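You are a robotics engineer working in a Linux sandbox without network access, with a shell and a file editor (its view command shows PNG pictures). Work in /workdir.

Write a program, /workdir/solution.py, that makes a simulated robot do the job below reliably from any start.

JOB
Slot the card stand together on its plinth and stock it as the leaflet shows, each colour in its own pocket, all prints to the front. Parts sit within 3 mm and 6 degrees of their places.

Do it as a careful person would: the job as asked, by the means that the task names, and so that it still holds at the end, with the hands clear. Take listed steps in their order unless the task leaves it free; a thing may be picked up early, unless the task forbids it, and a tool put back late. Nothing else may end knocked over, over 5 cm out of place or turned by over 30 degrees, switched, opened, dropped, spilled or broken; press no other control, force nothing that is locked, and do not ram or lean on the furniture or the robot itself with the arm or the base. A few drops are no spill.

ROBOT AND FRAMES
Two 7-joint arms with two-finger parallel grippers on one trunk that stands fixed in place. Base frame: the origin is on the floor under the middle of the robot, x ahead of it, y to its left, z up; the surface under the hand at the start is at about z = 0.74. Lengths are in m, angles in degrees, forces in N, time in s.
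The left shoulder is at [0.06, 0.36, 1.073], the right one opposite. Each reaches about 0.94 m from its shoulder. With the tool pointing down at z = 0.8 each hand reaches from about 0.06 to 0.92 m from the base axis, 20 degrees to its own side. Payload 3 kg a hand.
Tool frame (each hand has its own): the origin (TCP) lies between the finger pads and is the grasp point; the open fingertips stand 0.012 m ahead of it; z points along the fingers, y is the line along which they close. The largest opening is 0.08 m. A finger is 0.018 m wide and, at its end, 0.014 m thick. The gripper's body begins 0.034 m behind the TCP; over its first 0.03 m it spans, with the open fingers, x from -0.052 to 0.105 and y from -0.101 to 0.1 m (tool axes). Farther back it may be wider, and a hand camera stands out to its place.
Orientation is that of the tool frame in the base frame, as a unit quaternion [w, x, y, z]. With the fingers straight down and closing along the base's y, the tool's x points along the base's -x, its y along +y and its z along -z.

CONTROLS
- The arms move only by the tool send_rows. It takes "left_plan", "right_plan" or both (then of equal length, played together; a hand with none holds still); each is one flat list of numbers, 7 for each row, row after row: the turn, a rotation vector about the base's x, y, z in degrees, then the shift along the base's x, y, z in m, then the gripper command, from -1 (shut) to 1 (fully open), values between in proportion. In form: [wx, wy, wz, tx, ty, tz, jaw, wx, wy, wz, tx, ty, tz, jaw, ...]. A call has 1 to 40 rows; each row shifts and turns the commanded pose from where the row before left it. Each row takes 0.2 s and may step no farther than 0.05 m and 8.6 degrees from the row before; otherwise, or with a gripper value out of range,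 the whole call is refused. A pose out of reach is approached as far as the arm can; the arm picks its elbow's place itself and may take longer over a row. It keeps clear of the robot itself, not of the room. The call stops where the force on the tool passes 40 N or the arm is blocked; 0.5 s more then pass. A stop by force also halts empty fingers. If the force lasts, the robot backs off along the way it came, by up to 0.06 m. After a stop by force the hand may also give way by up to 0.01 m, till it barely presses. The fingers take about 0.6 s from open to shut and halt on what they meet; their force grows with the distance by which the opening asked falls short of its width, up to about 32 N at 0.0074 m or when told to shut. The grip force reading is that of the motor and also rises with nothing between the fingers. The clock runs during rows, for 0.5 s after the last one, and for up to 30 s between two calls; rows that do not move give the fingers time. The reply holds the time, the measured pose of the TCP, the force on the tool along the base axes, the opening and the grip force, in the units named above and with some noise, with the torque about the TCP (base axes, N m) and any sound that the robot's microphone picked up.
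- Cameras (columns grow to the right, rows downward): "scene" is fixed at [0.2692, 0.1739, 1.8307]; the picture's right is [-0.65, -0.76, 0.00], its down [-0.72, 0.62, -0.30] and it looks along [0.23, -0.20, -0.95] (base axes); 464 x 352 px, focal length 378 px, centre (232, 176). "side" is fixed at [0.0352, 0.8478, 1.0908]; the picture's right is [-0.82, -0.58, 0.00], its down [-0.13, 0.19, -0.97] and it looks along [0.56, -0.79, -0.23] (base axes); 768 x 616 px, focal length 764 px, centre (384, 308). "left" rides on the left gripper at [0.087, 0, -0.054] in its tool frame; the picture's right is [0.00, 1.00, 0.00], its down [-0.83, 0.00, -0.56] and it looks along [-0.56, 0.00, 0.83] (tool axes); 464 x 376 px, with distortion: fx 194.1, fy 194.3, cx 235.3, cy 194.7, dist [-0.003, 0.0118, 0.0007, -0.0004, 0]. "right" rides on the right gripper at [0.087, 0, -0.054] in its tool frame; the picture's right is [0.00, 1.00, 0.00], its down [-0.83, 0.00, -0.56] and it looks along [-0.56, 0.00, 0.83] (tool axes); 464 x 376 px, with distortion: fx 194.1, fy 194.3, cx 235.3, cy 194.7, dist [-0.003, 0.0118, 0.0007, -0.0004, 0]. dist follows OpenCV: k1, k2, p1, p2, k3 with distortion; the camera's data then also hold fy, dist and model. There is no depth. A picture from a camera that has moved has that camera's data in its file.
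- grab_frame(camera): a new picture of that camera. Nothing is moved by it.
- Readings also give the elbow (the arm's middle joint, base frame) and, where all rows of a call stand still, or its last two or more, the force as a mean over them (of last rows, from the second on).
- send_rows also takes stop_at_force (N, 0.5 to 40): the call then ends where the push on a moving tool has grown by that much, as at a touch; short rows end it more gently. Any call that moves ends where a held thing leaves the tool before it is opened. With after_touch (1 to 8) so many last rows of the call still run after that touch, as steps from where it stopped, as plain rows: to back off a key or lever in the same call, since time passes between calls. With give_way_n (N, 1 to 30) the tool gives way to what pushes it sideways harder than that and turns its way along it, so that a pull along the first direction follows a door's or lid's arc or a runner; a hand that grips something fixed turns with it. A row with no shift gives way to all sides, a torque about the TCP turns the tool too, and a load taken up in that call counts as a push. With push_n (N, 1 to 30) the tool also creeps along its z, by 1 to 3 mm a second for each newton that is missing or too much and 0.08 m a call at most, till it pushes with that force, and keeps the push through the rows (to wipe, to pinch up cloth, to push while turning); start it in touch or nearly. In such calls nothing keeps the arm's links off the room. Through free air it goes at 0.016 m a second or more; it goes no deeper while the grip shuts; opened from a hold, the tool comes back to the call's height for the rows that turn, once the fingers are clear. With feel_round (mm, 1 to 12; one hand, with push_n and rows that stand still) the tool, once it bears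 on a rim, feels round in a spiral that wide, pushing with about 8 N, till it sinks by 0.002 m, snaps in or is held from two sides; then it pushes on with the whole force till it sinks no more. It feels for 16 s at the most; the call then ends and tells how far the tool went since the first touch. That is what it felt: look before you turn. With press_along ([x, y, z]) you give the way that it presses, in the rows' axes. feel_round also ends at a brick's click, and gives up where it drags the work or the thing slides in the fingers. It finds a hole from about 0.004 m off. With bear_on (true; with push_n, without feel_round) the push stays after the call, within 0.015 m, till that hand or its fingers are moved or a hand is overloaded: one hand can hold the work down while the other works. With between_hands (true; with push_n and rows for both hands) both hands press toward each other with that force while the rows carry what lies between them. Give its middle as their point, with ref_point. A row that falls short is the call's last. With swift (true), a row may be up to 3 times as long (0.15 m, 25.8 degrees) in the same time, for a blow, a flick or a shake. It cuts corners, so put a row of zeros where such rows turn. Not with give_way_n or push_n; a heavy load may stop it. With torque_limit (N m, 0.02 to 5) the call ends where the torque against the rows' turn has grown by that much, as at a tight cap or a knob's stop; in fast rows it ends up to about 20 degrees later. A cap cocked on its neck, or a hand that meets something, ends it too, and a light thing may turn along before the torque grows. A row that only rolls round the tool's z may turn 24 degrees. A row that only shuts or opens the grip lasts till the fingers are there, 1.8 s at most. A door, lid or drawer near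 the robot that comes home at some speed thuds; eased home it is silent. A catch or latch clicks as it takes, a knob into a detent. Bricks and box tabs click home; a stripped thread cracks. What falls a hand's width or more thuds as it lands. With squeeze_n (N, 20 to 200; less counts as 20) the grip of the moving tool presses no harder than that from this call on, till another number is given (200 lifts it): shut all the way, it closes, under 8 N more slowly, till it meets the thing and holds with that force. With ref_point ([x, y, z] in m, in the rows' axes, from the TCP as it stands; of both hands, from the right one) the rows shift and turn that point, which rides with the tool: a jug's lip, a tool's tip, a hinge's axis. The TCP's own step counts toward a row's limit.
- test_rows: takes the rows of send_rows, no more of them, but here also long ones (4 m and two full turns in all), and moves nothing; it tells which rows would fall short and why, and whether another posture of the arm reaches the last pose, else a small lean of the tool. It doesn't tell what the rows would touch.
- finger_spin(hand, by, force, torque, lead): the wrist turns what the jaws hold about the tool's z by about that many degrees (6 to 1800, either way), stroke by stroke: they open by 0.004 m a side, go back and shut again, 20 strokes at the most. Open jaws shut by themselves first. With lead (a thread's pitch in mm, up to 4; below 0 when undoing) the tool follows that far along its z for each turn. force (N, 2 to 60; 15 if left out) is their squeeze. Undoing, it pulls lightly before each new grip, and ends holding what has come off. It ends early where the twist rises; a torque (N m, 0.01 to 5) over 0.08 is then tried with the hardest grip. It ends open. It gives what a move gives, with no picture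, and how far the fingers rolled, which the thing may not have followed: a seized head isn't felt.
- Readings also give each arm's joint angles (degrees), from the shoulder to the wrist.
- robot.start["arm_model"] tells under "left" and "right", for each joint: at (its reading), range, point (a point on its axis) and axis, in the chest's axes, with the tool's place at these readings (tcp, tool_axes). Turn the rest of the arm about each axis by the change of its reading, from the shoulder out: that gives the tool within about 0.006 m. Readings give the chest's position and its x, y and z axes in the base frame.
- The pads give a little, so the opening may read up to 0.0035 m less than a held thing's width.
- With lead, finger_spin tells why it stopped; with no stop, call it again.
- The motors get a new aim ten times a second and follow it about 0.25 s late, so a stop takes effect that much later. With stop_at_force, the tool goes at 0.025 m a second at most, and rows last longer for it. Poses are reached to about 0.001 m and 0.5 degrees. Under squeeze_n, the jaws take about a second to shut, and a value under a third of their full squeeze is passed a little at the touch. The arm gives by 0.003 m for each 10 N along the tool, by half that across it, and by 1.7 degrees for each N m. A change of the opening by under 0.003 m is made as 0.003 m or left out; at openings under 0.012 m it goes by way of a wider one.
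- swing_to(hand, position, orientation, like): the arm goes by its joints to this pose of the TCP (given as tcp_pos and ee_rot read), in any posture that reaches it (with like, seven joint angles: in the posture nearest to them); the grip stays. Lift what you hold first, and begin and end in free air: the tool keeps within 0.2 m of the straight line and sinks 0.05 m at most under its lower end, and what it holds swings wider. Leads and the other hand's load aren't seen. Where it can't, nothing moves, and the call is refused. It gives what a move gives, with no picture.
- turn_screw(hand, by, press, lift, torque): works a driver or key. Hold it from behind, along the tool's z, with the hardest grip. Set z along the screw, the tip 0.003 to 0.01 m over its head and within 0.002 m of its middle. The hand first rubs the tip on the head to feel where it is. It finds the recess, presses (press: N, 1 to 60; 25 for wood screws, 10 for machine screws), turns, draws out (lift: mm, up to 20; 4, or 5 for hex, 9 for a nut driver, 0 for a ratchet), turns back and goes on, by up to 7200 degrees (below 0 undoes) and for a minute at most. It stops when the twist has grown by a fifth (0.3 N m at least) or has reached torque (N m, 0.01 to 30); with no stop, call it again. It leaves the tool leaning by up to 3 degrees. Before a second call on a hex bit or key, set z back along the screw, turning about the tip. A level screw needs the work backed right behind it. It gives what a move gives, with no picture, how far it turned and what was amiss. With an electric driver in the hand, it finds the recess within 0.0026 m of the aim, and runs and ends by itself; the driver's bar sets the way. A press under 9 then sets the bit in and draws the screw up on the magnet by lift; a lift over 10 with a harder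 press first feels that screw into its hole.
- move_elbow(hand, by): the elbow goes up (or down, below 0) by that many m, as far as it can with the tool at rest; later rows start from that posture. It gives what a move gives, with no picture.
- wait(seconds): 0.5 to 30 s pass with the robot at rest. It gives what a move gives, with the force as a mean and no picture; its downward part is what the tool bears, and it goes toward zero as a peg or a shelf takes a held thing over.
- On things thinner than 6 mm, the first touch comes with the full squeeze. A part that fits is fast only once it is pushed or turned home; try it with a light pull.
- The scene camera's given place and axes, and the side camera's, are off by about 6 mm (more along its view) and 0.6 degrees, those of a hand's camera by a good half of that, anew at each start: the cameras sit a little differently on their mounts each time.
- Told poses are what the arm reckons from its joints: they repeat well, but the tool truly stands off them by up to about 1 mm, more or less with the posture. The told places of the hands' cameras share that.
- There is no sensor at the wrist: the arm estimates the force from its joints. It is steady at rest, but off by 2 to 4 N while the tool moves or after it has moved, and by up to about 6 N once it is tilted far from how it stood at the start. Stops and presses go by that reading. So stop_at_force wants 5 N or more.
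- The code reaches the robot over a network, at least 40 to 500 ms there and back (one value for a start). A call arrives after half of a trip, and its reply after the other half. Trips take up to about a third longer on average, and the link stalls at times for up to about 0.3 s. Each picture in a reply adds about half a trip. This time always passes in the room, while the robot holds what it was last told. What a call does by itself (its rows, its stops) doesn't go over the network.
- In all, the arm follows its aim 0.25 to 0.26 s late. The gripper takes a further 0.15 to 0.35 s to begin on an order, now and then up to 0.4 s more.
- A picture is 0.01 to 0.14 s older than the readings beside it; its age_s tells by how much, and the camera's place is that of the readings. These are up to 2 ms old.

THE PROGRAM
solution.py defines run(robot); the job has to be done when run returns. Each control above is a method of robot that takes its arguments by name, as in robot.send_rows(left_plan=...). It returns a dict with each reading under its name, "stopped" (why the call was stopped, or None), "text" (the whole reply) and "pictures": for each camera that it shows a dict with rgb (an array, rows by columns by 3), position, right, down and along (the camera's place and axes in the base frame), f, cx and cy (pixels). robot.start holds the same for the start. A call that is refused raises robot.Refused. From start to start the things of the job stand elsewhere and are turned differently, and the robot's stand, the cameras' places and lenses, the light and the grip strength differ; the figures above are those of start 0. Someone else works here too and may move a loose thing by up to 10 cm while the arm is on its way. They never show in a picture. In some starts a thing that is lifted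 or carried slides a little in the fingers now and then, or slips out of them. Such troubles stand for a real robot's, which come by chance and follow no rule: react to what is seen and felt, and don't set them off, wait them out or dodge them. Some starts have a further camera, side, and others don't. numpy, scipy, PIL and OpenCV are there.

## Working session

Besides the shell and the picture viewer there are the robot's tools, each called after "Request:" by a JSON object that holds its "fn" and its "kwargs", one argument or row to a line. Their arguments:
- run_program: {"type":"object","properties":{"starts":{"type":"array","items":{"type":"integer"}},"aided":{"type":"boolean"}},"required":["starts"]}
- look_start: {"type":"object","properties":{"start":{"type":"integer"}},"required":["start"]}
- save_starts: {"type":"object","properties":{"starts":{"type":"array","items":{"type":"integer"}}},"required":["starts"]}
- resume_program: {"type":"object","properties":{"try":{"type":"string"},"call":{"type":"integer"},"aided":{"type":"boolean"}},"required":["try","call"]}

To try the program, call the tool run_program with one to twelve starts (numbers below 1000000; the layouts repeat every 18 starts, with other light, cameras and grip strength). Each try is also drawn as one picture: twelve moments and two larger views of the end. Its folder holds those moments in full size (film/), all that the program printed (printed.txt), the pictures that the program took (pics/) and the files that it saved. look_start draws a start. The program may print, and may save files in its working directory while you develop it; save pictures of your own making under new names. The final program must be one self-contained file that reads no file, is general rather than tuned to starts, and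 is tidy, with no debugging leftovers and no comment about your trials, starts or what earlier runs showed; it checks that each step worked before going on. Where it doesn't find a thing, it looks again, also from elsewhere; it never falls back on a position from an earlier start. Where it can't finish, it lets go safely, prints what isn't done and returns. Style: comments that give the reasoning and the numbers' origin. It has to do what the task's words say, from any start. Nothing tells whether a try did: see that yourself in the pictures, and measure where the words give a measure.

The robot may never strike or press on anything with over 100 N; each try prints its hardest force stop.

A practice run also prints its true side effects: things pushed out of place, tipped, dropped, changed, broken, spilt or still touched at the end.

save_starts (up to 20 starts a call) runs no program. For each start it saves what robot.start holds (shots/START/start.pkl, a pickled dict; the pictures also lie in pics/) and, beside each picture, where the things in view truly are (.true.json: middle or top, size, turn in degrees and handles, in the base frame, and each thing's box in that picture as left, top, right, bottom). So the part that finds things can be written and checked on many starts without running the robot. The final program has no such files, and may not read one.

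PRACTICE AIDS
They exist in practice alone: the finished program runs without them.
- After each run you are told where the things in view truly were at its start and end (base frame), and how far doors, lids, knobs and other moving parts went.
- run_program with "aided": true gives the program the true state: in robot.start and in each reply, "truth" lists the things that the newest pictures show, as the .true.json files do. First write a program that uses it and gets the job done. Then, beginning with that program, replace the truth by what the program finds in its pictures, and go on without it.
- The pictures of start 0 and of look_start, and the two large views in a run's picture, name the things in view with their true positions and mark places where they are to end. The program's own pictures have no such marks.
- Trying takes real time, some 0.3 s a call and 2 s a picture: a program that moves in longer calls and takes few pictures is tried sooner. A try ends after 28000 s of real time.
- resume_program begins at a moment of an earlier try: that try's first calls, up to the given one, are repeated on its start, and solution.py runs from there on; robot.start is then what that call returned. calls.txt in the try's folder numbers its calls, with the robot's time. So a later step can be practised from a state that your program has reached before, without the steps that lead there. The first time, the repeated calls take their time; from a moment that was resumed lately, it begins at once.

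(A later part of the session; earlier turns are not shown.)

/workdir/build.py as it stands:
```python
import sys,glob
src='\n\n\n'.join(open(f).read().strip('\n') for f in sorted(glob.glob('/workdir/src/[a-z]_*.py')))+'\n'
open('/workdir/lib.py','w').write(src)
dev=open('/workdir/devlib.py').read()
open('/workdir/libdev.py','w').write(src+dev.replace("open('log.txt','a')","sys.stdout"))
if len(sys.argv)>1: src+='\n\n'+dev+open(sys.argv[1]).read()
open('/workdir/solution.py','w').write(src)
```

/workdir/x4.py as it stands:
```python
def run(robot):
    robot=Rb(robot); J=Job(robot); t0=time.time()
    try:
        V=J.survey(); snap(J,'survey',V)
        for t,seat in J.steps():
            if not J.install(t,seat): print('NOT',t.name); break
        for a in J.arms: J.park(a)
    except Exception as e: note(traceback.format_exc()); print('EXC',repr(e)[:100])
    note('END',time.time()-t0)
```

```bash
cd /workdir; wc -l src/*.py devlib.py x4.py
```

```text
   81 src/a_head.py
  124 src/b_parts.py
  135 src/c_body.py
  210 src/d_sight.py
  323 src/e_find.py
   93 src/f_arm.py
  207 src/g_cell.py
   89 src/h_plan.py
  132 src/i_watch.py
  227 src/j_job.py
   99 devlib.py
    9 x4.py
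 1729 total
```

```bash
cd /workdir; cat src/a_head.py src/b_parts.py src/c_body.py
```

```text
"""Slots the card stand together on its plinth and stocks it as its leaflet shows."""
import collections
import copy
import functools
import itertools

import cv2
import numpy as np
from scipy.spatial.transform import Rotation

MM = 0.001
DEG = np.pi / 180
TABLE = 0.74  # height of the table top, from the task
HANDS = ("left", "right")


# ---------------------------------------------------------------- poses (4 x 4 matrices)

def pose(place=(0, 0, 0), axes=None):
    out = np.eye(4)
    out[:3, 3] = place
    if axes is not None:
        out[:3, :3] = axes
    return out


def shift(x=0.0, y=0.0, z=0.0):
    """A shift, in mm."""
    return pose(np.array([x, y, z]) * MM)


def turn(axis, degrees):
    return pose(axes=Rotation.from_euler(axis, degrees, degrees=True).as_matrix())


def inv(T):
    return np.linalg.inv(T)


def put(T, points):
    return np.asarray(points) @ T[:3, :3].T + T[:3, 3]


def from_twist(v):
    """The pose of a shift (m) and a rotation vector (rad); also for a stack of them."""
    v = np.asarray(v, float)
    out = np.zeros(v.shape[:-1] + (4, 4))
    out[..., :3, :3] = Rotation.from_rotvec(v[..., 3:].reshape(-1, 3)).as_matrix().reshape(v.shape[:-1] + (3, 3))
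    out[..., :3, 3] = v[..., :3]
    out[..., 3, 3] = 1
    return out


def to_twist(T):
    return np.r_[T[:3, 3], Rotation.from_matrix(T[:3, :3]).as_rotvec()]


def apart(A, B):
    """Distance (mm) and angle (degrees) between two poses."""
    v = to_twist(inv(A) @ B)
    return np.linalg.norm(v[:3]) / MM, np.linalg.norm(v[3:]) / DEG


def between(A, B, share):
    return A @ from_twist(to_twist(inv(A) @ B) * share)


def heading(T):
    """Direction of the x axis, seen from above, in degrees."""
    return np.arctan2(T[1, 0], T[0, 0]) / DEG


def raised(T, mm):
    return shift(z=mm) @ T


def boxes_mm(rows):
    """Boxes as (n, axis, low/high) in m, from rows [x0, x1, y0, y1, z0, z1] in mm."""
    return np.array(rows, float).reshape(-1, 3, 2) * MM


# ---------------------------------------------------------------- the parts
# Sizes are in mm, measured in close-ups of the hand cameras. In a part's own frame x points
# to the right, y to the rear and z up, as it is to stand in the finished stand.

class Shape:
    """A solid of boxes less cut-outs. `edges` holds, for each sharp edge, its two ends and
    the outward normals of the two faces that meet there."""

    def __init__(self, solid, cut=()):
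        solid, cut = boxes_mm(solid), boxes_mm(cut)
        lines = [np.unique(np.round(np.r_[solid[:, a].ravel(), cut[:, a].ravel()], 8))
                 for a in range(3)]
        middles = np.stack(np.meshgrid(*[(g[1:] + g[:-1]) / 2 for g in lines], indexing="ij"), -1)

        def inside(boxes):
            m = middles[..., None, :]
            return ((m > boxes[:, :, 0]) & (m < boxes[:, :, 1])).all(-1).any(-1)

        full = inside(solid) & ~inside(cut)
        self.hull = solid
        self.boxes = self._merge(full, lines)
        self.edges = self._sharp_edges(full, lines)
        self.low, self.high = solid[:, :, 0].min(0), solid[:, :, 1].max(0)
        self.middle = (self.low + self.high) / 2
        self.corners = self.edges[:, :2].reshape(-1, 3)

    def skin(self, pitch):
        """Points about `pitch` mm apart all over the surface, and their normals times their areas."""
        points, normals = [], []
        for box in self.boxes:
            size = box[:, 1] - box[:, 0]
            counts = np.ceil(size / (pitch * MM)).astype(int)
            for a, side in np.ndindex(3, 2):
                ticks = [box[i, 0] + (np.arange(n) + 0.5) * size[i] / n for i, n in enumerate(counts)]
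                ticks[a] = box[a, side]
                face = np.stack(np.meshgrid(*ticks), -1).reshape(-1, 3)
                points.append(face)
                normals.append(np.tile(np.eye(3)[a] * (2 * side - 1) * size.prod() / size[a] / len(face),
                                       (len(face), 1)))
        points, normals = np.concatenate(points), np.concatenate(normals)
        bare = Solids([(self.boxes, np.eye(4))]).to_points(points + np.sign(normals) * 0.2 * MM).min(1) > 0
        return points[bare], normals[bare]

    @staticmethod
    def _merge(full, lines):
        boxes, left = [], full.copy()
        for first in np.argwhere(full):
            if left[tuple(first)]:
                end = first + 1
                for a in range(3):
                    while end[a] < full.shape[a]:
                        end[a] += 1
                        if not full[tuple(map(slice, first, end))].all():
                            end[a] -= 1
                            break
                left[tuple(map(slice, first, end))] = False
                boxes.append([[lines[a][first[a]], lines[a][end[a]]] for a in range(3)])
        return np.array(boxes)

    @staticmethod
    def _sharp_edges(full, lines):
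        # A grid line is an outer edge where just one of the four cells round it is solid.
        padded, edges = np.pad(full, 1), []
        for a in range(3):
            b, c = (a + 1) % 3, (a + 2) % 3
            cells = padded.transpose(a, b, c)
            for j, k in np.ndindex(len(lines[b]), len(lines[c])):
                last = None
                for i in range(len(lines[a]) - 1):
                    four = cells[i + 1, j:j + 2, k:k + 2]
                    normals = tuple(1 - 2 * np.argwhere(four)[0]) if four.sum() == 1 else None
                    if normals and normals == last:
                        edges[-1][1, a] = lines[a][i + 1]
                    elif normals:
                        edge = np.zeros((4, 3))
                        edge[:2, a] = lines[a][i:i + 2]
                        edge[:2, b], edge[:2, c] = lines[b][j], lines[c][k]
                        edge[2, b], edge[3, c] = normals
                        edges.append(edge)
                    last = normals
        return np.array(edges)


CHEEK_X, CHEEK_Y = 70, 11  # middle of a long slot in the plinth
SIGN_Y = -74               # middle of the short slot
SLOT_DEPTH = 11
NOTCH_Y = (-54, -18, 18, 54)              # a cheek's notches, front to rear
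NOTCH_FLOOR = (23.4, 23.4, 53.4, 83.4)
STEP_TOP = (37.4, 37.4, 67.4, 97.4, 109.2)  # front post, three steps, rear post
BOARD_HEIGHT = (58, 88, 88, 99.3)
BOARD_NOTCH = 10


def board_shape(height):
    shape = Shape([[-98, 98, -2.5, 2.5, 0, height]],
                  [[x - 2.8, x + 2.8, -2.5, 2.5, 0, BOARD_NOTCH] for x in (-CHEEK_X, CHEEK_X)])
    # The top corners are rounded over 6 mm, so no edge runs into them.
    ends = shape.edges[:, :2]
    corner = (abs(ends[..., 0]) > 97 * MM) & (ends[..., 2] > (height - 1) * MM)
    along = np.sign(ends[:, ::-1] - ends)
    ends += along * corner[..., None] * 6 * MM
    shape.edges = shape.edges[~(corner.all(1) & (along[:, 0, 1] != 0))]
    return shape


PLINTH = Shape([[-100, 100, -89, 89, -16, 0]],
               [[x - 2.75, x + 2.75, CHEEK_Y - 68.3, CHEEK_Y + 68.3, -SLOT_DEPTH, 0]
                for x in (-CHEEK_X, CHEEK_X)]
               + [[-35.3, 35.3, SIGN_Y - 2.75, SIGN_Y + 2.75, -SLOT_DEPTH, 0]])
CHEEK = Shape([[-2.5, 2.5, a, b, 0, top]
               for a, b, top in zip((-68,) + NOTCH_Y, NOTCH_Y + (68,), STEP_TOP)],
              [[-2.5, 2.5, y - 2.78, y + 2.78, floor, 110] for y, floor in zip(NOTCH_Y, NOTCH_FLOOR)])
BOARDS = [board_shape(height) for height in BOARD_HEIGHT]
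SIGN = Shape([[-35, 35, -2.5, 2.5, 0, 44]])
SHELF = Shape([[-90.5, 90.5, -14.7, 14.7, 0, 5], [-2.5, 2.5, -14.7, 14.7, 0, 60],
               [-90.5, -85.5, -14.7, 14.7, 0, 30], [85.5, 90.5, -14.7, 14.7, 0, 30]])
PACK = Shape([[-38, 38, -12, 12, -50, 50]])  # the print is on the face y = -12
RACK = Shape([[-118, 118, -158, 158, 0, 8]])  # holds the flat parts upright between low posts
TRAY = Shape([[-120, 120, -162.5, 162.5, 0, 8]])
# The leaflet's face is y = 0 and leans back by 30 degrees; the box takes in its prop as well.
LEAFLET = Shape([[-211, 211, 0, 90, 0, 300]])
MAP_CELLS = [(x, z) for z in (35, 49, 63) for x in (85, 118)]  # front left ... rear right


# ---------------------------------------------------------------- the robot's body

DOWN = turn("y", 180)  # fingers down, camera toward the robot
# The hand camera in the tool frame, from the task.
CAMERA = pose([0.087, 0, -0.054], np.c_[[0, 1, 0], [-0.8278, 0, -0.5611], [-0.5611, 0, 0.8278]])
# The gripper in the tool frame: spans from the task, split into the palm with its chamfer,
# the flange, the camera and the camera's rod.
PALM = boxes_mm([[-44, 26, -101, 101, -46, -34], [-52, 32, -101, 101, -112, -42],
                 [-65, 65, -70, 70, -160, -112], [72, 106, -20, 20, -86, -41],
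                 [30, 75, -9, 9, -112, -64]])


def finger_boxes(gap):
    """Both fingers at an opening in mm: 18 x 14 mm at the tip, 26 mm thick at the root."""
    g = gap / 2
    one = [[-9, 9, g, g + 14, -8, 12], [-10, 10, g, g + 21, -18, -8], [-11, 11, g + 1, g + 27, -40, -18]]
    return boxes_mm(one + [[a, b, -d, -c, e, f] for a, b, c, d, e, f in one])


class Solids:
    """Oriented boxes in the base frame: middles, axes (columns) and half sizes."""

    def __init__(self, bodies):
        self.middle = np.concatenate([put(T, B.mean(2)) for B, T in bodies])
        self.axes = np.concatenate([np.tile(T[:3, :3], (len(B), 1, 1)) for B, T in bodies])
        self.half = np.concatenate([(B[:, :, 1] - B[:, :, 0]) / 2 for B, _ in bodies])

    @property
    def corners(self):
        signs = np.array(list(np.ndindex(2, 2, 2))) * 2 - 1
        return self.middle[:, None] + np.einsum("mij,mkj->mki", self.axes, signs * self.half[:, None])

    def to_points(self, points):
        """Distance from points (..., 3) to each box."""
        local = np.einsum("...mi,mij->...mj", points[..., None, :] - self.middle, self.axes)
        return np.linalg.norm(np.maximum(abs(local) - self.half, 0), axis=-1)

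    def clearance(self, boxes, poses, far=0.04):
        """For each pose, how far `boxes` stay from these (separating axes; `far` at most)."""
        poses = np.asarray(poses).reshape(-1, 4, 4)
        middles = np.einsum("nij,bj->nbi", poses[:, :3, :3], boxes.mean(2)) + poses[:, None, :3, 3]
        half = (boxes[:, :, 1] - boxes[:, :, 0]) / 2
        n, b, m = np.nonzero(self.to_points(middles) - np.linalg.norm(half, axis=1)[:, None] < far)
        own, other = poses[n, :3, :3].transpose(0, 2, 1), self.axes[m].transpose(0, 2, 1)
        crossed = np.cross(own[:, :, None], other[:, None]).reshape(-1, 9, 3)
        length = np.linalg.norm(crossed, axis=2, keepdims=True)
        lines = np.concatenate([own, other, np.where(length > 1e-4, crossed / (length + 1e-12), own[:, :1])], 1)
        gap = (abs(lines @ (middles[n, b] - self.middle[m])[..., None])
               - abs(lines @ poses[n, :3, :3]) @ half[b, :, None]
               - abs(lines @ self.axes[m]) @ self.half[m, :, None])
        out = np.full(len(poses), far)
        np.minimum.at(out, n, gap.max((1, 2)))
        return out

    def hide(self, points, eye):
        """Which of the points a box hides from the eye."""
        start = np.einsum("nmi,mij->nmj", points[:, None] - self.middle, self.axes)
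        ray = np.einsum("mi,mij->mj", eye - self.middle, self.axes) - start
        ray[abs(ray) < 1e-9] = 1e-9
        a, b = (-self.half - start) / ray, (self.half - start) / ray
        enter, leave = np.minimum(a, b).max(2), np.maximum(a, b).min(2)
        return ((enter < leave) & (leave > 0) & (enter < 1)).any(1)


class Kinematics:
    """One arm after robot.start["arm_model"], for stacks of postures (joint angles in rad)."""

    # Balls that cover the links, as (from joint, to joint, share of the way, radius).
    BALLS = ([(1, 2, s, 0.075) for s in (0.5, 0.75, 1)] + [(3, 3, 0, 0.085)]
             + [(3, 5, s, 0.08) for s in (0.25, 0.45, 0.65, 0.85)] + [(5, 5, 0, 0.08)])

    def __init__(self, model, chest):
        self.at = np.array(model["at"]) * DEG
        self.low, self.high = np.array(model["range"]).T * DEG
        self.points = put(chest, model["point"])
        axes = np.array(model["axis"]) @ chest[:3, :3].T
        self.axes = axes / np.linalg.norm(axes, axis=1, keepdims=True)
        self.home = chest @ pose(model["tcp"], Rotation.from_matrix(np.array(model["tool_axes"]).T).as_matrix())
        self.cross = np.cross(np.eye(3)[None], self.axes[:, None])
        self.side = np.sign(self.points[0, 1])  # 1 for the left arm, -1 for the right

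    def chain(self, q):
        """Tool poses, and each joint's point and axis."""
        q = np.atleast_2d(q) - self.at
        R, p = np.tile(np.eye(3), (len(q), 1, 1)), np.zeros((len(q), 3))
        points, axes = [], []
        for j, K in enumerate(self.cross):
            points.append(R @ self.points[j] + p)
            axes.append(R @ self.axes[j])
            angle = q[:, j, None, None]
            R = R @ (np.eye(3) + np.sin(angle) * K + (1 - np.cos(angle)) * (K @ K))
            p = points[-1] - R @ self.points[j]
        tool = np.tile(np.eye(4), (len(q), 1, 1))
        tool[:, :3, :3], tool[:, :3, 3] = R @ self.home[:3, :3], R @ self.home[:3, 3] + p
        return tool, np.stack(points, 1), np.stack(axes, 1)

    def balls(self, q):
        """Middles (n, balls, 3) and radii of the links, from the upper arm to the flange."""
        tool, points, _ = self.chain(q)
        middles = [points[:, a] + (points[:, b] - points[:, a]) * s for a, b, s, _ in self.BALLS]
        middles += [tool[:, :3, 3] - tool[:, :3, 2] * back for back in (0.17, 0.225)]
        return np.stack(middles, 1), np.array([ball[3] for ball in self.BALLS] + [0.06, 0.065])

    def solve(self, poses, seed=None):
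        """Postures for tool poses, and the room (degrees) each leaves to its joint limits,
        which is below 0 where the pose is out of reach. Without a seed the elbow is up."""
        poses = np.asarray(poses).reshape(-1, 4, 4)
        if seed is None:
            q = np.tile(np.array([0, 15, 0, 120, 0, 45, 0]) * DEG, (len(poses), 1))
            wrist = poses[:, :3, 3] - 0.15 * poses[:, :3, 2] - self.points[0]
            q[:, 0] = -self.side * np.arctan2(wrist[:, 1], wrist[:, 0])
            twist = self.chain(q)[0][:, :3, :3].transpose(0, 2, 1) @ poses[:, :3, :3]
            roll = -self.side * np.arctan2(twist[:, 1, 0] - twist[:, 0, 1], twist[:, 0, 0] + twist[:, 1, 1])
            centre = (self.low[6] + self.high[6]) / 2
            q[:, 6] = (roll - centre + np.pi) % (2 * np.pi) + centre - np.pi
        else:
            q = np.broadcast_to(seed, (len(poses), 7)).copy()
        for step in range(24):
            tool, points, axes = self.chain(q)
            error = np.c_[poses[:, :3, 3] - tool[:, :3, 3], 0.3 * Rotation.from_matrix(
                poses[:, :3, :3] @ tool[:, :3, :3].transpose(0, 2, 1)).as_rotvec()]
            J = np.concatenate([np.cross(axes, tool[:, None, :3, 3] - points), 0.3 * axes], 2)
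            back = J @ np.linalg.inv(J.transpose(0, 2, 1) @ J + 2e-4 * np.eye(6))
            # The spare freedom keeps the elbow up and the joints 25 degrees off their limits.
            wish = np.maximum(self.low + 25 * DEG - q, 0) + np.minimum(self.high - 25 * DEG - q, 0)
            wish[:, 2] -= 0.25 * q[:, 2]
            wish *= step < 18 and seed is None
            move = (back @ (error - np.einsum("nj,njk->nk", wish, J))[..., None])[..., 0] + wish
            move *= np.minimum(1, 0.4 / (abs(move).max(1, keepdims=True) + 1e-9))
            q = np.clip(q + move, self.low, self.high)
        room = np.minimum(q - self.low, self.high - q)
        room[:, 3] = np.minimum(room[:, 3], q[:, 3] - 30 * DEG)  # at 27 degrees the arm is stretched
        return q, np.where(np.linalg.norm(error, axis=1) < MM, room.min(1) / DEG, -1)
```

```bash
cd /workdir; cat src/d_sight.py src/f_arm.py
```

```text
# ---------------------------------------------------------------- pictures and exact poses

class Link:
    """A pose that rides on a parent (an arm or another link) or stands in the base frame."""

    def __init__(self, local=None, parent=None):
        self.local, self.parent = local, parent

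    @property
    def chain(self):
        return (self.parent.chain if self.parent else []) + [self]

    @property
    def T(self):
        return self.parent.T @ self.local if self.parent else self.local

    def attach(self, parent):
        self.local, self.parent = inv(parent.T) @ self.T if parent else self.T, parent


class Thing(Link):
    def __init__(self, name, shape, colour):
        super().__init__()
        self.name, self.shape, self.colour = name, shape, colour


def solids_of(things):
    return Solids([(thing.shape.boxes, thing.T) for thing in things])


# Hue (degrees), saturation and value that each material spans once white is balanced, as measured
# under many lights. The first entry that fits a pixel names it.
KINDS = {"pink": (-58, -4, 0.13, 0.52, 0.22, 2), "red": (-8, 9, 0.4, 1, 0.15, 2),
         "yellow": (45, 68, 0.38, 1, 0.2, 2), "green": (92, 130, 0.26, 1, 0.1, 2),
         "blue": (205, 244, 0.26, 1, 0.08, 2), "purple": (252, 300, 0.22, 1, 0.08, 2),
         "wood": (30, 50, 0.18, 0.62, 0.35, 2), "pale": (28, 66, 0.09, 0.3, 0.6, 2),
         "brown": (8, 30, 0.1, 1, 0.16, 0.85), "mat": (135, 165, 0.24, 0.7, 0.16, 2),
         "teal": (110, 190, 0.1, 0.24, 0.2, 2), "white": (-60, 300, 0, 0.2, 0.33, 2),
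         "dark": (-60, 300, 0, 1, 0, 0.33)}
NAMES = list(KINDS) + ["other", "hidden", "print"]
HIDDEN = NAMES.index("hidden")
PACK_COLOURS = tuple(NAMES[:6])
GAMMA = 2.1  # of the cameras' grey levels, near that of sRGB


def white_of(rgb):
    """The colour cast: table, leaflet and fingers make near-white the commonest pale colour."""
    pale = rgb[::3, ::3].reshape(-1, 3)
    pale = pale[(pale.max(1) < 250) & (pale.min(1) > 60)]
    casts, cast = np.log(pale[:, ::2] / pale[:, 1:2]), np.array([0.04, -0.05])
    for radius in (0.2, 0.15, 0.1, 0.06, 0.04, 0.04):
        near = np.linalg.norm(casts - cast, axis=1) < radius
        cast = casts[near].mean(0) if near.any() else cast
    return np.exp([cast[0], 0, cast[1]])


class Mount(Link):
    """What all pictures of a camera share: its error against the told place, and its cast."""

    def __init__(self):
        super().__init__(np.eye(4))
        self.casts = []


class View:
    """One picture, freed of its distortion; `robot` holds the boxes of what moves and hides."""

    def __init__(self, picture, mount, robot):
        # The told centre counts from the picture's corner, OpenCV from the first pixel's middle.
        self.focal = np.array([picture["f"], picture.get("fy", picture["f"])])
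        self.centre = np.array([picture["cx"], picture["cy"]]) - 0.5
        K = np.r_[np.c_[np.diag(self.focal), self.centre], [[0, 0, 1]]]
        rgb = np.asarray(picture["rgb"], np.float32)
        self.size = rgb.shape[1::-1]
        maps = cv2.initUndistortRectifyMap(K, np.array(picture.get("dist", [0.0] * 5), float), None, K,
                                           self.size, cv2.CV_32FC1)
        self.rgb = cv2.remap(rgb, *maps, cv2.INTER_CUBIC, borderMode=cv2.BORDER_REPLICATE).clip(0)
        # The lens blurs light, not grey levels; in those a bright part would look 0.9 pixels too wide.
        self.light = (self.rgb / 255) ** GAMMA
        axes = Rotation.from_matrix(np.c_[picture["right"], picture["down"], picture["along"]])
        # The chain from the base frame to the camera; `stand` can take up an error of the arm.
        self.mount = mount
        self.stand = Link(np.eye(4), mount)
        self.base = Link(inv(pose(picture["position"], axes.as_matrix())), self.stand)
        self.robot = robot
        mount.casts.append(white_of(rgb))
        balanced = cv2.GaussianBlur(self.rgb, (0, 0), 0.6) / (255 * np.median(mount.casts, 0))
        hue, sat, val = cv2.split(cv2.cvtColor(balanced.astype(np.float32), cv2.COLOR_RGB2HSV))
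        hue = (hue + 60) % 360 - 60
        fits = [(hue >= a) & (hue <= b) & (sat >= c) & (sat <= d) & (val >= e) & (val <= f)
                for a, b, c, d, e, f in KINDS.values()]
        self.kinds = np.select(fits, range(len(fits)), NAMES.index("other")).astype(np.uint8)
        # Where the mat meets wood, the blur mixes a thin line of the green pack's hue.
        mat, wood = [cv2.dilate(np.uint8(self.shows(*names)), np.ones((5, 5))) > 0
                     for names in (("mat", "teal"), ("wood", "pale", "brown"))]
        self.kinds[self.shows("green") & mat & wood] = NAMES.index("other")

    def shows(self, *names):
        return np.isin(self.kinds, [NAMES.index(name) for name in names])

    @property
    def eye(self):
        return inv(self.base.T)[:3, 3]

    def pixels(self, points):
        """Where points in the camera's frame are seen."""
        return points[..., :2] / np.maximum(points[..., 2:], 0.01) * self.focal + self.centre

    def project(self, points):
        return self.pixels(put(self.base.T, points))

    def cover(self, solids):
        """Mask of the pixels that these boxes cover, and one pixel more."""
        mask = np.zeros(self.kinds.shape, np.uint8)
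        for corners in put(self.base.T, solids.corners):
            if corners[:, 2].max() > 0.02:
                cv2.fillConvexPoly(mask, cv2.convexHull(self.pixels(corners).round().astype(np.int32)), 1)
        return cv2.dilate(mask, np.ones((3, 3))) > 0

    def edge_samples(self, thing, solids, reach):
        """Points on the thing's edges that are in sight, 4 pixels apart, and the edges' normals."""
        edges, T, eye = thing.shape.edges, thing.T, self.eye
        ends = self.project(put(T, edges[:, :2]))
        run = ends[:, 1] - ends[:, 0]
        length = np.linalg.norm(run, axis=1)
        facing = (np.einsum("nfi,ni->nf", edges[:, 2:], put(inv(T), eye) - edges[:, 0]) > 0).sum(1)
        counts = np.clip(length / 4 - 0.3, 0, 80).astype(int) * (facing > 0)
        edge = np.repeat(np.arange(len(edges)), counts)
        share = np.concatenate([(np.arange(n) + 0.65) / (n + 0.3) for n in counts])
        points = edges[edge, 0] + (edges[edge, 1] - edges[edge, 0]) * share[:, None]
        outside = put(T, points + edges[edge, 2:].sum(1) * 0.3 * MM)
        at = self.project(outside)
        keep = (at > 8).all(1) & (at < np.array(self.size) - 9).all(1) & (put(self.base.T, outside)[:, 2] > 0.03)
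        keep[keep] = ~solids.hide(outside[keep], eye) & ~self.robot.hide(outside[keep], eye)
        points, at, edge = points[keep], at[keep], edge[keep]
        along = run[edge] / length[edge, None]
        normals = along[:, ::-1] * [-1, 1]
        # A faint crease close beside the outline would be taken for that outline.
        offsets = at[facing[edge] == 1] - at[:, None]
        beside = ((abs(np.einsum("nmi,ni->nm", offsets, normals)) < max(3, reach + 1))
                  & (abs(np.einsum("nmi,ni->nm", offsets, along)) < 2.5)).any(1)
        keep = (facing[edge] == 1) | ~beside
        return points[keep], normals[keep]

    def find_edges(self, at, normals, reach):
        """The sharpest change of colour within reach across each pixel place, and a weight."""
        steps = np.arange(-reach - 1, reach + 1.01, 0.25)
        grid = (at[:, None, None] + normals[:, None, None] * steps[:, None]
                + (normals[:, ::-1] * [1, -1])[:, None, None] * np.linspace(-2, 2, 5)[:, None, None])
        grid = grid.reshape(len(at), -1, 2).astype(np.float32)
        light = cv2.remap(self.light, grid, None, cv2.INTER_CUBIC).reshape(len(at), 5, -1, 3).mean(1)
        # Back to grey levels, by one factor for each profile, which leaves its shape as it is.
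        profile = light * 255 / GAMMA / light.mean(1, keepdims=True).clip(0.002) ** (1 - 1 / GAMMA)
        slope, steps = np.linalg.norm(profile[:, 6:] - profile[:, :-6], axis=2), steps[4:-4]
        before, here, after = slope[:, :-2], slope[:, 1:-1], slope[:, 2:]
        merit = here * (here >= before) * (here > after) * np.exp(-0.5 * (steps / (0.7 * reach)) ** 2)
        best = np.arange(len(at)), merit.argmax(1)
        bend = before[best] - 2 * here[best] + after[best] - 1e-9
        offset = steps[best[1]] + 0.125 * np.clip((before[best] - after[best]) / bend, -1, 1)
        # Grain gives slopes of up to about 6 grey levels; from 30 on an edge is certain.
        return at + normals * offset[:, None], np.clip((here[best] - 6) / 24, 0, 1) * (merit[best] > 0)


def spread(mm, degrees):
    """How far a pose may be off: one number or three for the shifts, and so for the turns."""
    return np.r_[np.broadcast_to(mm, 3) * MM, np.broadcast_to(degrees, 3) * DEG] + 1e-7


def fit(views, shown, free, scene, reaches=(4, 3, 2, 1.5, 1.5)):
    """Moves the links in `free` (each with its spread) until the edges of the things `shown` lie
    on edges in the views; `scene` lists all that can hide them. Returns for each shown thing the
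    share of its edge samples that found an edge, and their number."""
    column = {link: 6 * i for i, link in enumerate(free)}
    guess = [inv(link.local) for link in free]
    stiffness = np.concatenate(list(free.values())) ** -2
    for reach in reaches:
        solids, marks = solids_of(scene), []
        for view in views:
            for thing in shown:
                points, normals = view.edge_samples(thing, solids, reach)
                if len(points):
                    found, weights = view.find_edges(view.project(put(thing.T, points)), normals, reach)
                    marks.append((view, thing, points, normals, found, weights))
        for _ in range(3):
            H = np.diag(stiffness)
            pull = stiffness * np.concatenate([to_twist(G @ link.local) for G, link in zip(guess, free)])
            tally = {thing: np.zeros(2) for thing in shown}
            for view, thing, points, normals, found, weights in marks:
                chain, stages = view.base.chain + thing.chain, []
                for link in chain[::-1]:
                    stages.insert(0, points)
                    points = put(link.local, points)
                miss = ((view.pixels(points) - found) * normals).sum(1)
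                scaled = normals * view.focal / points[:, 2:]
                lever = np.c_[scaled, -(scaled * points[:, :2]).sum(1) / points[:, 2]]
                J = np.zeros((len(points), len(pull)))
                for link, stage in zip(chain, stages):
                    lever = lever @ link.local[:3, :3]
                    if link in column:
                        J[:, column[link]:column[link] + 6] = np.c_[lever, np.cross(stage, lever)]
                # Neighbouring samples share their errors, so each counts as good to 0.7 pixels.
                trust = weights / (1 + (miss / (0.3 * reach)) ** 2) / 0.7 ** 2
                H += J.T @ (J * trust[:, None])
                pull += J.T @ (trust * miss)
                tally[thing] += ((weights > 0.1) & (abs(miss) < 1)).sum(), len(miss)
            for link, move in zip(free, np.linalg.solve(H, -pull).reshape(-1, 6)):
                link.local = link.local @ from_twist(move)
    return {thing: (good / max(count, 1), count) for thing, (good, count) in tally.items()}


# ---------------------------------------------------------------- moving one arm

class Trouble(Exception):
    """A step did not work out; the text says how."""


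class Arm(Link):
    """Keeps the commanded pose of one hand, since rows are steps from that pose."""

    parent = None

    def __init__(self, robot, name, readings):
        self.robot, self.name, self.readings = robot, name, readings
        chest = pose(readings["chest position"], np.array(readings["chest axes"]).T)
        self.model = Kinematics(robot.start["arm_model"][name], chest)
        self.aim = self.tool
        self.opening = round(self.gap)  # asked, in mm
        self.mount = Mount()

    @property
    def tool(self):
        w, x, y, z = self.readings[self.name + "_ee_rot"]
        return pose(self.readings[self.name + "_tcp_pos"], Rotation.from_quat([x, y, z, w]).as_matrix())

    local = tool

    @property
    def joints(self):
        return np.array(self.readings[self.name + "_joint angles"]) * DEG

    @property
    def gap(self):
        return self.readings[self.name + "_finger_gap"] / MM

    @property
    def force(self):
        return np.array(self.readings[self.name + "_ft_force"])

    def rows(self, poses, **options):
        """One row for each pose. Returns why the arm stopped early, or None."""
        for first in range(0, len(poses), 40):
            plan, passed = [], [self.aim]
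            for T in poses[first:first + 40]:
                # The robot rounds rows to four decimals; the aim follows the rounded steps.
                spin = Rotation.from_matrix(T[:3, :3] @ self.aim[:3, :3].T).as_rotvec(degrees=True).round(4)
                step = (T[:3, 3] - self.aim[:3, 3]).round(4)
                self.aim = pose(self.aim[:3, 3] + step,
                                Rotation.from_rotvec(spin, degrees=True).as_matrix() @ self.aim[:3, :3])
                passed.append(self.aim)
                plan += [*spin, *step, min(self.opening / 40 - 1, 1)]
            reply = self.robot.send_rows(**{self.name + "_plan": [float(v) for v in plan]}, **options)
            self.readings.update(reply)
            why = reply["stopped"] or next((str(v) for k, v in reply.items() if "out of reach" in k), None)
            if why:
                self.aim = self._aim_after_stop(passed, why)
                return why
        return None

    def _aim_after_stop(self, passed, why):
        """After a touch the aim lies on the rows' line, after other stops at the tool."""
        if "row's line" not in why:
            return self.tool
        line = [between(A, B, s) for A, B in zip(passed, passed[1:]) for s in np.linspace(0, 1, 21)]
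        return min(line, key=lambda T: np.hypot(*apart(T, self.tool)))

    def line(self, *goals, step=30, **options):
        """Straight through the goals, at `step` mm and at most 8 degrees a row."""
        poses, here = [], self.aim
        for goal in goals:
            mm, degrees = apart(here, goal)
            count = int(max(mm / step, degrees / min(8, step))) + 1
            poses += [between(here, goal, (i + 1) / count) for i in range(count)]
            here = goal
        return self.rows(poses, **options)

    def jaws(self, opening, **options):
        self.opening = opening
        self.rows([self.aim], **options)

    def swing(self, goal, posture):
        """By the joints to a pose. Returns why that failed, or None."""
        x, y, z, w = Rotation.from_matrix(goal[:3, :3]).as_quat()
        try:
            reply = self.robot.swing_to(hand=self.name, position=goal[:3, 3].tolist(),
                                        orientation=[float(v) for v in (w, x, y, z)],
                                        like=(posture / DEG).tolist())
        except self.robot.Refused as refusal:
            return str(refusal)
        self.readings.update(reply)
        self.aim = goal if not reply["stopped"] and max(apart(goal, self.tool)) < 3 else self.tool
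        return reply["stopped"]
```

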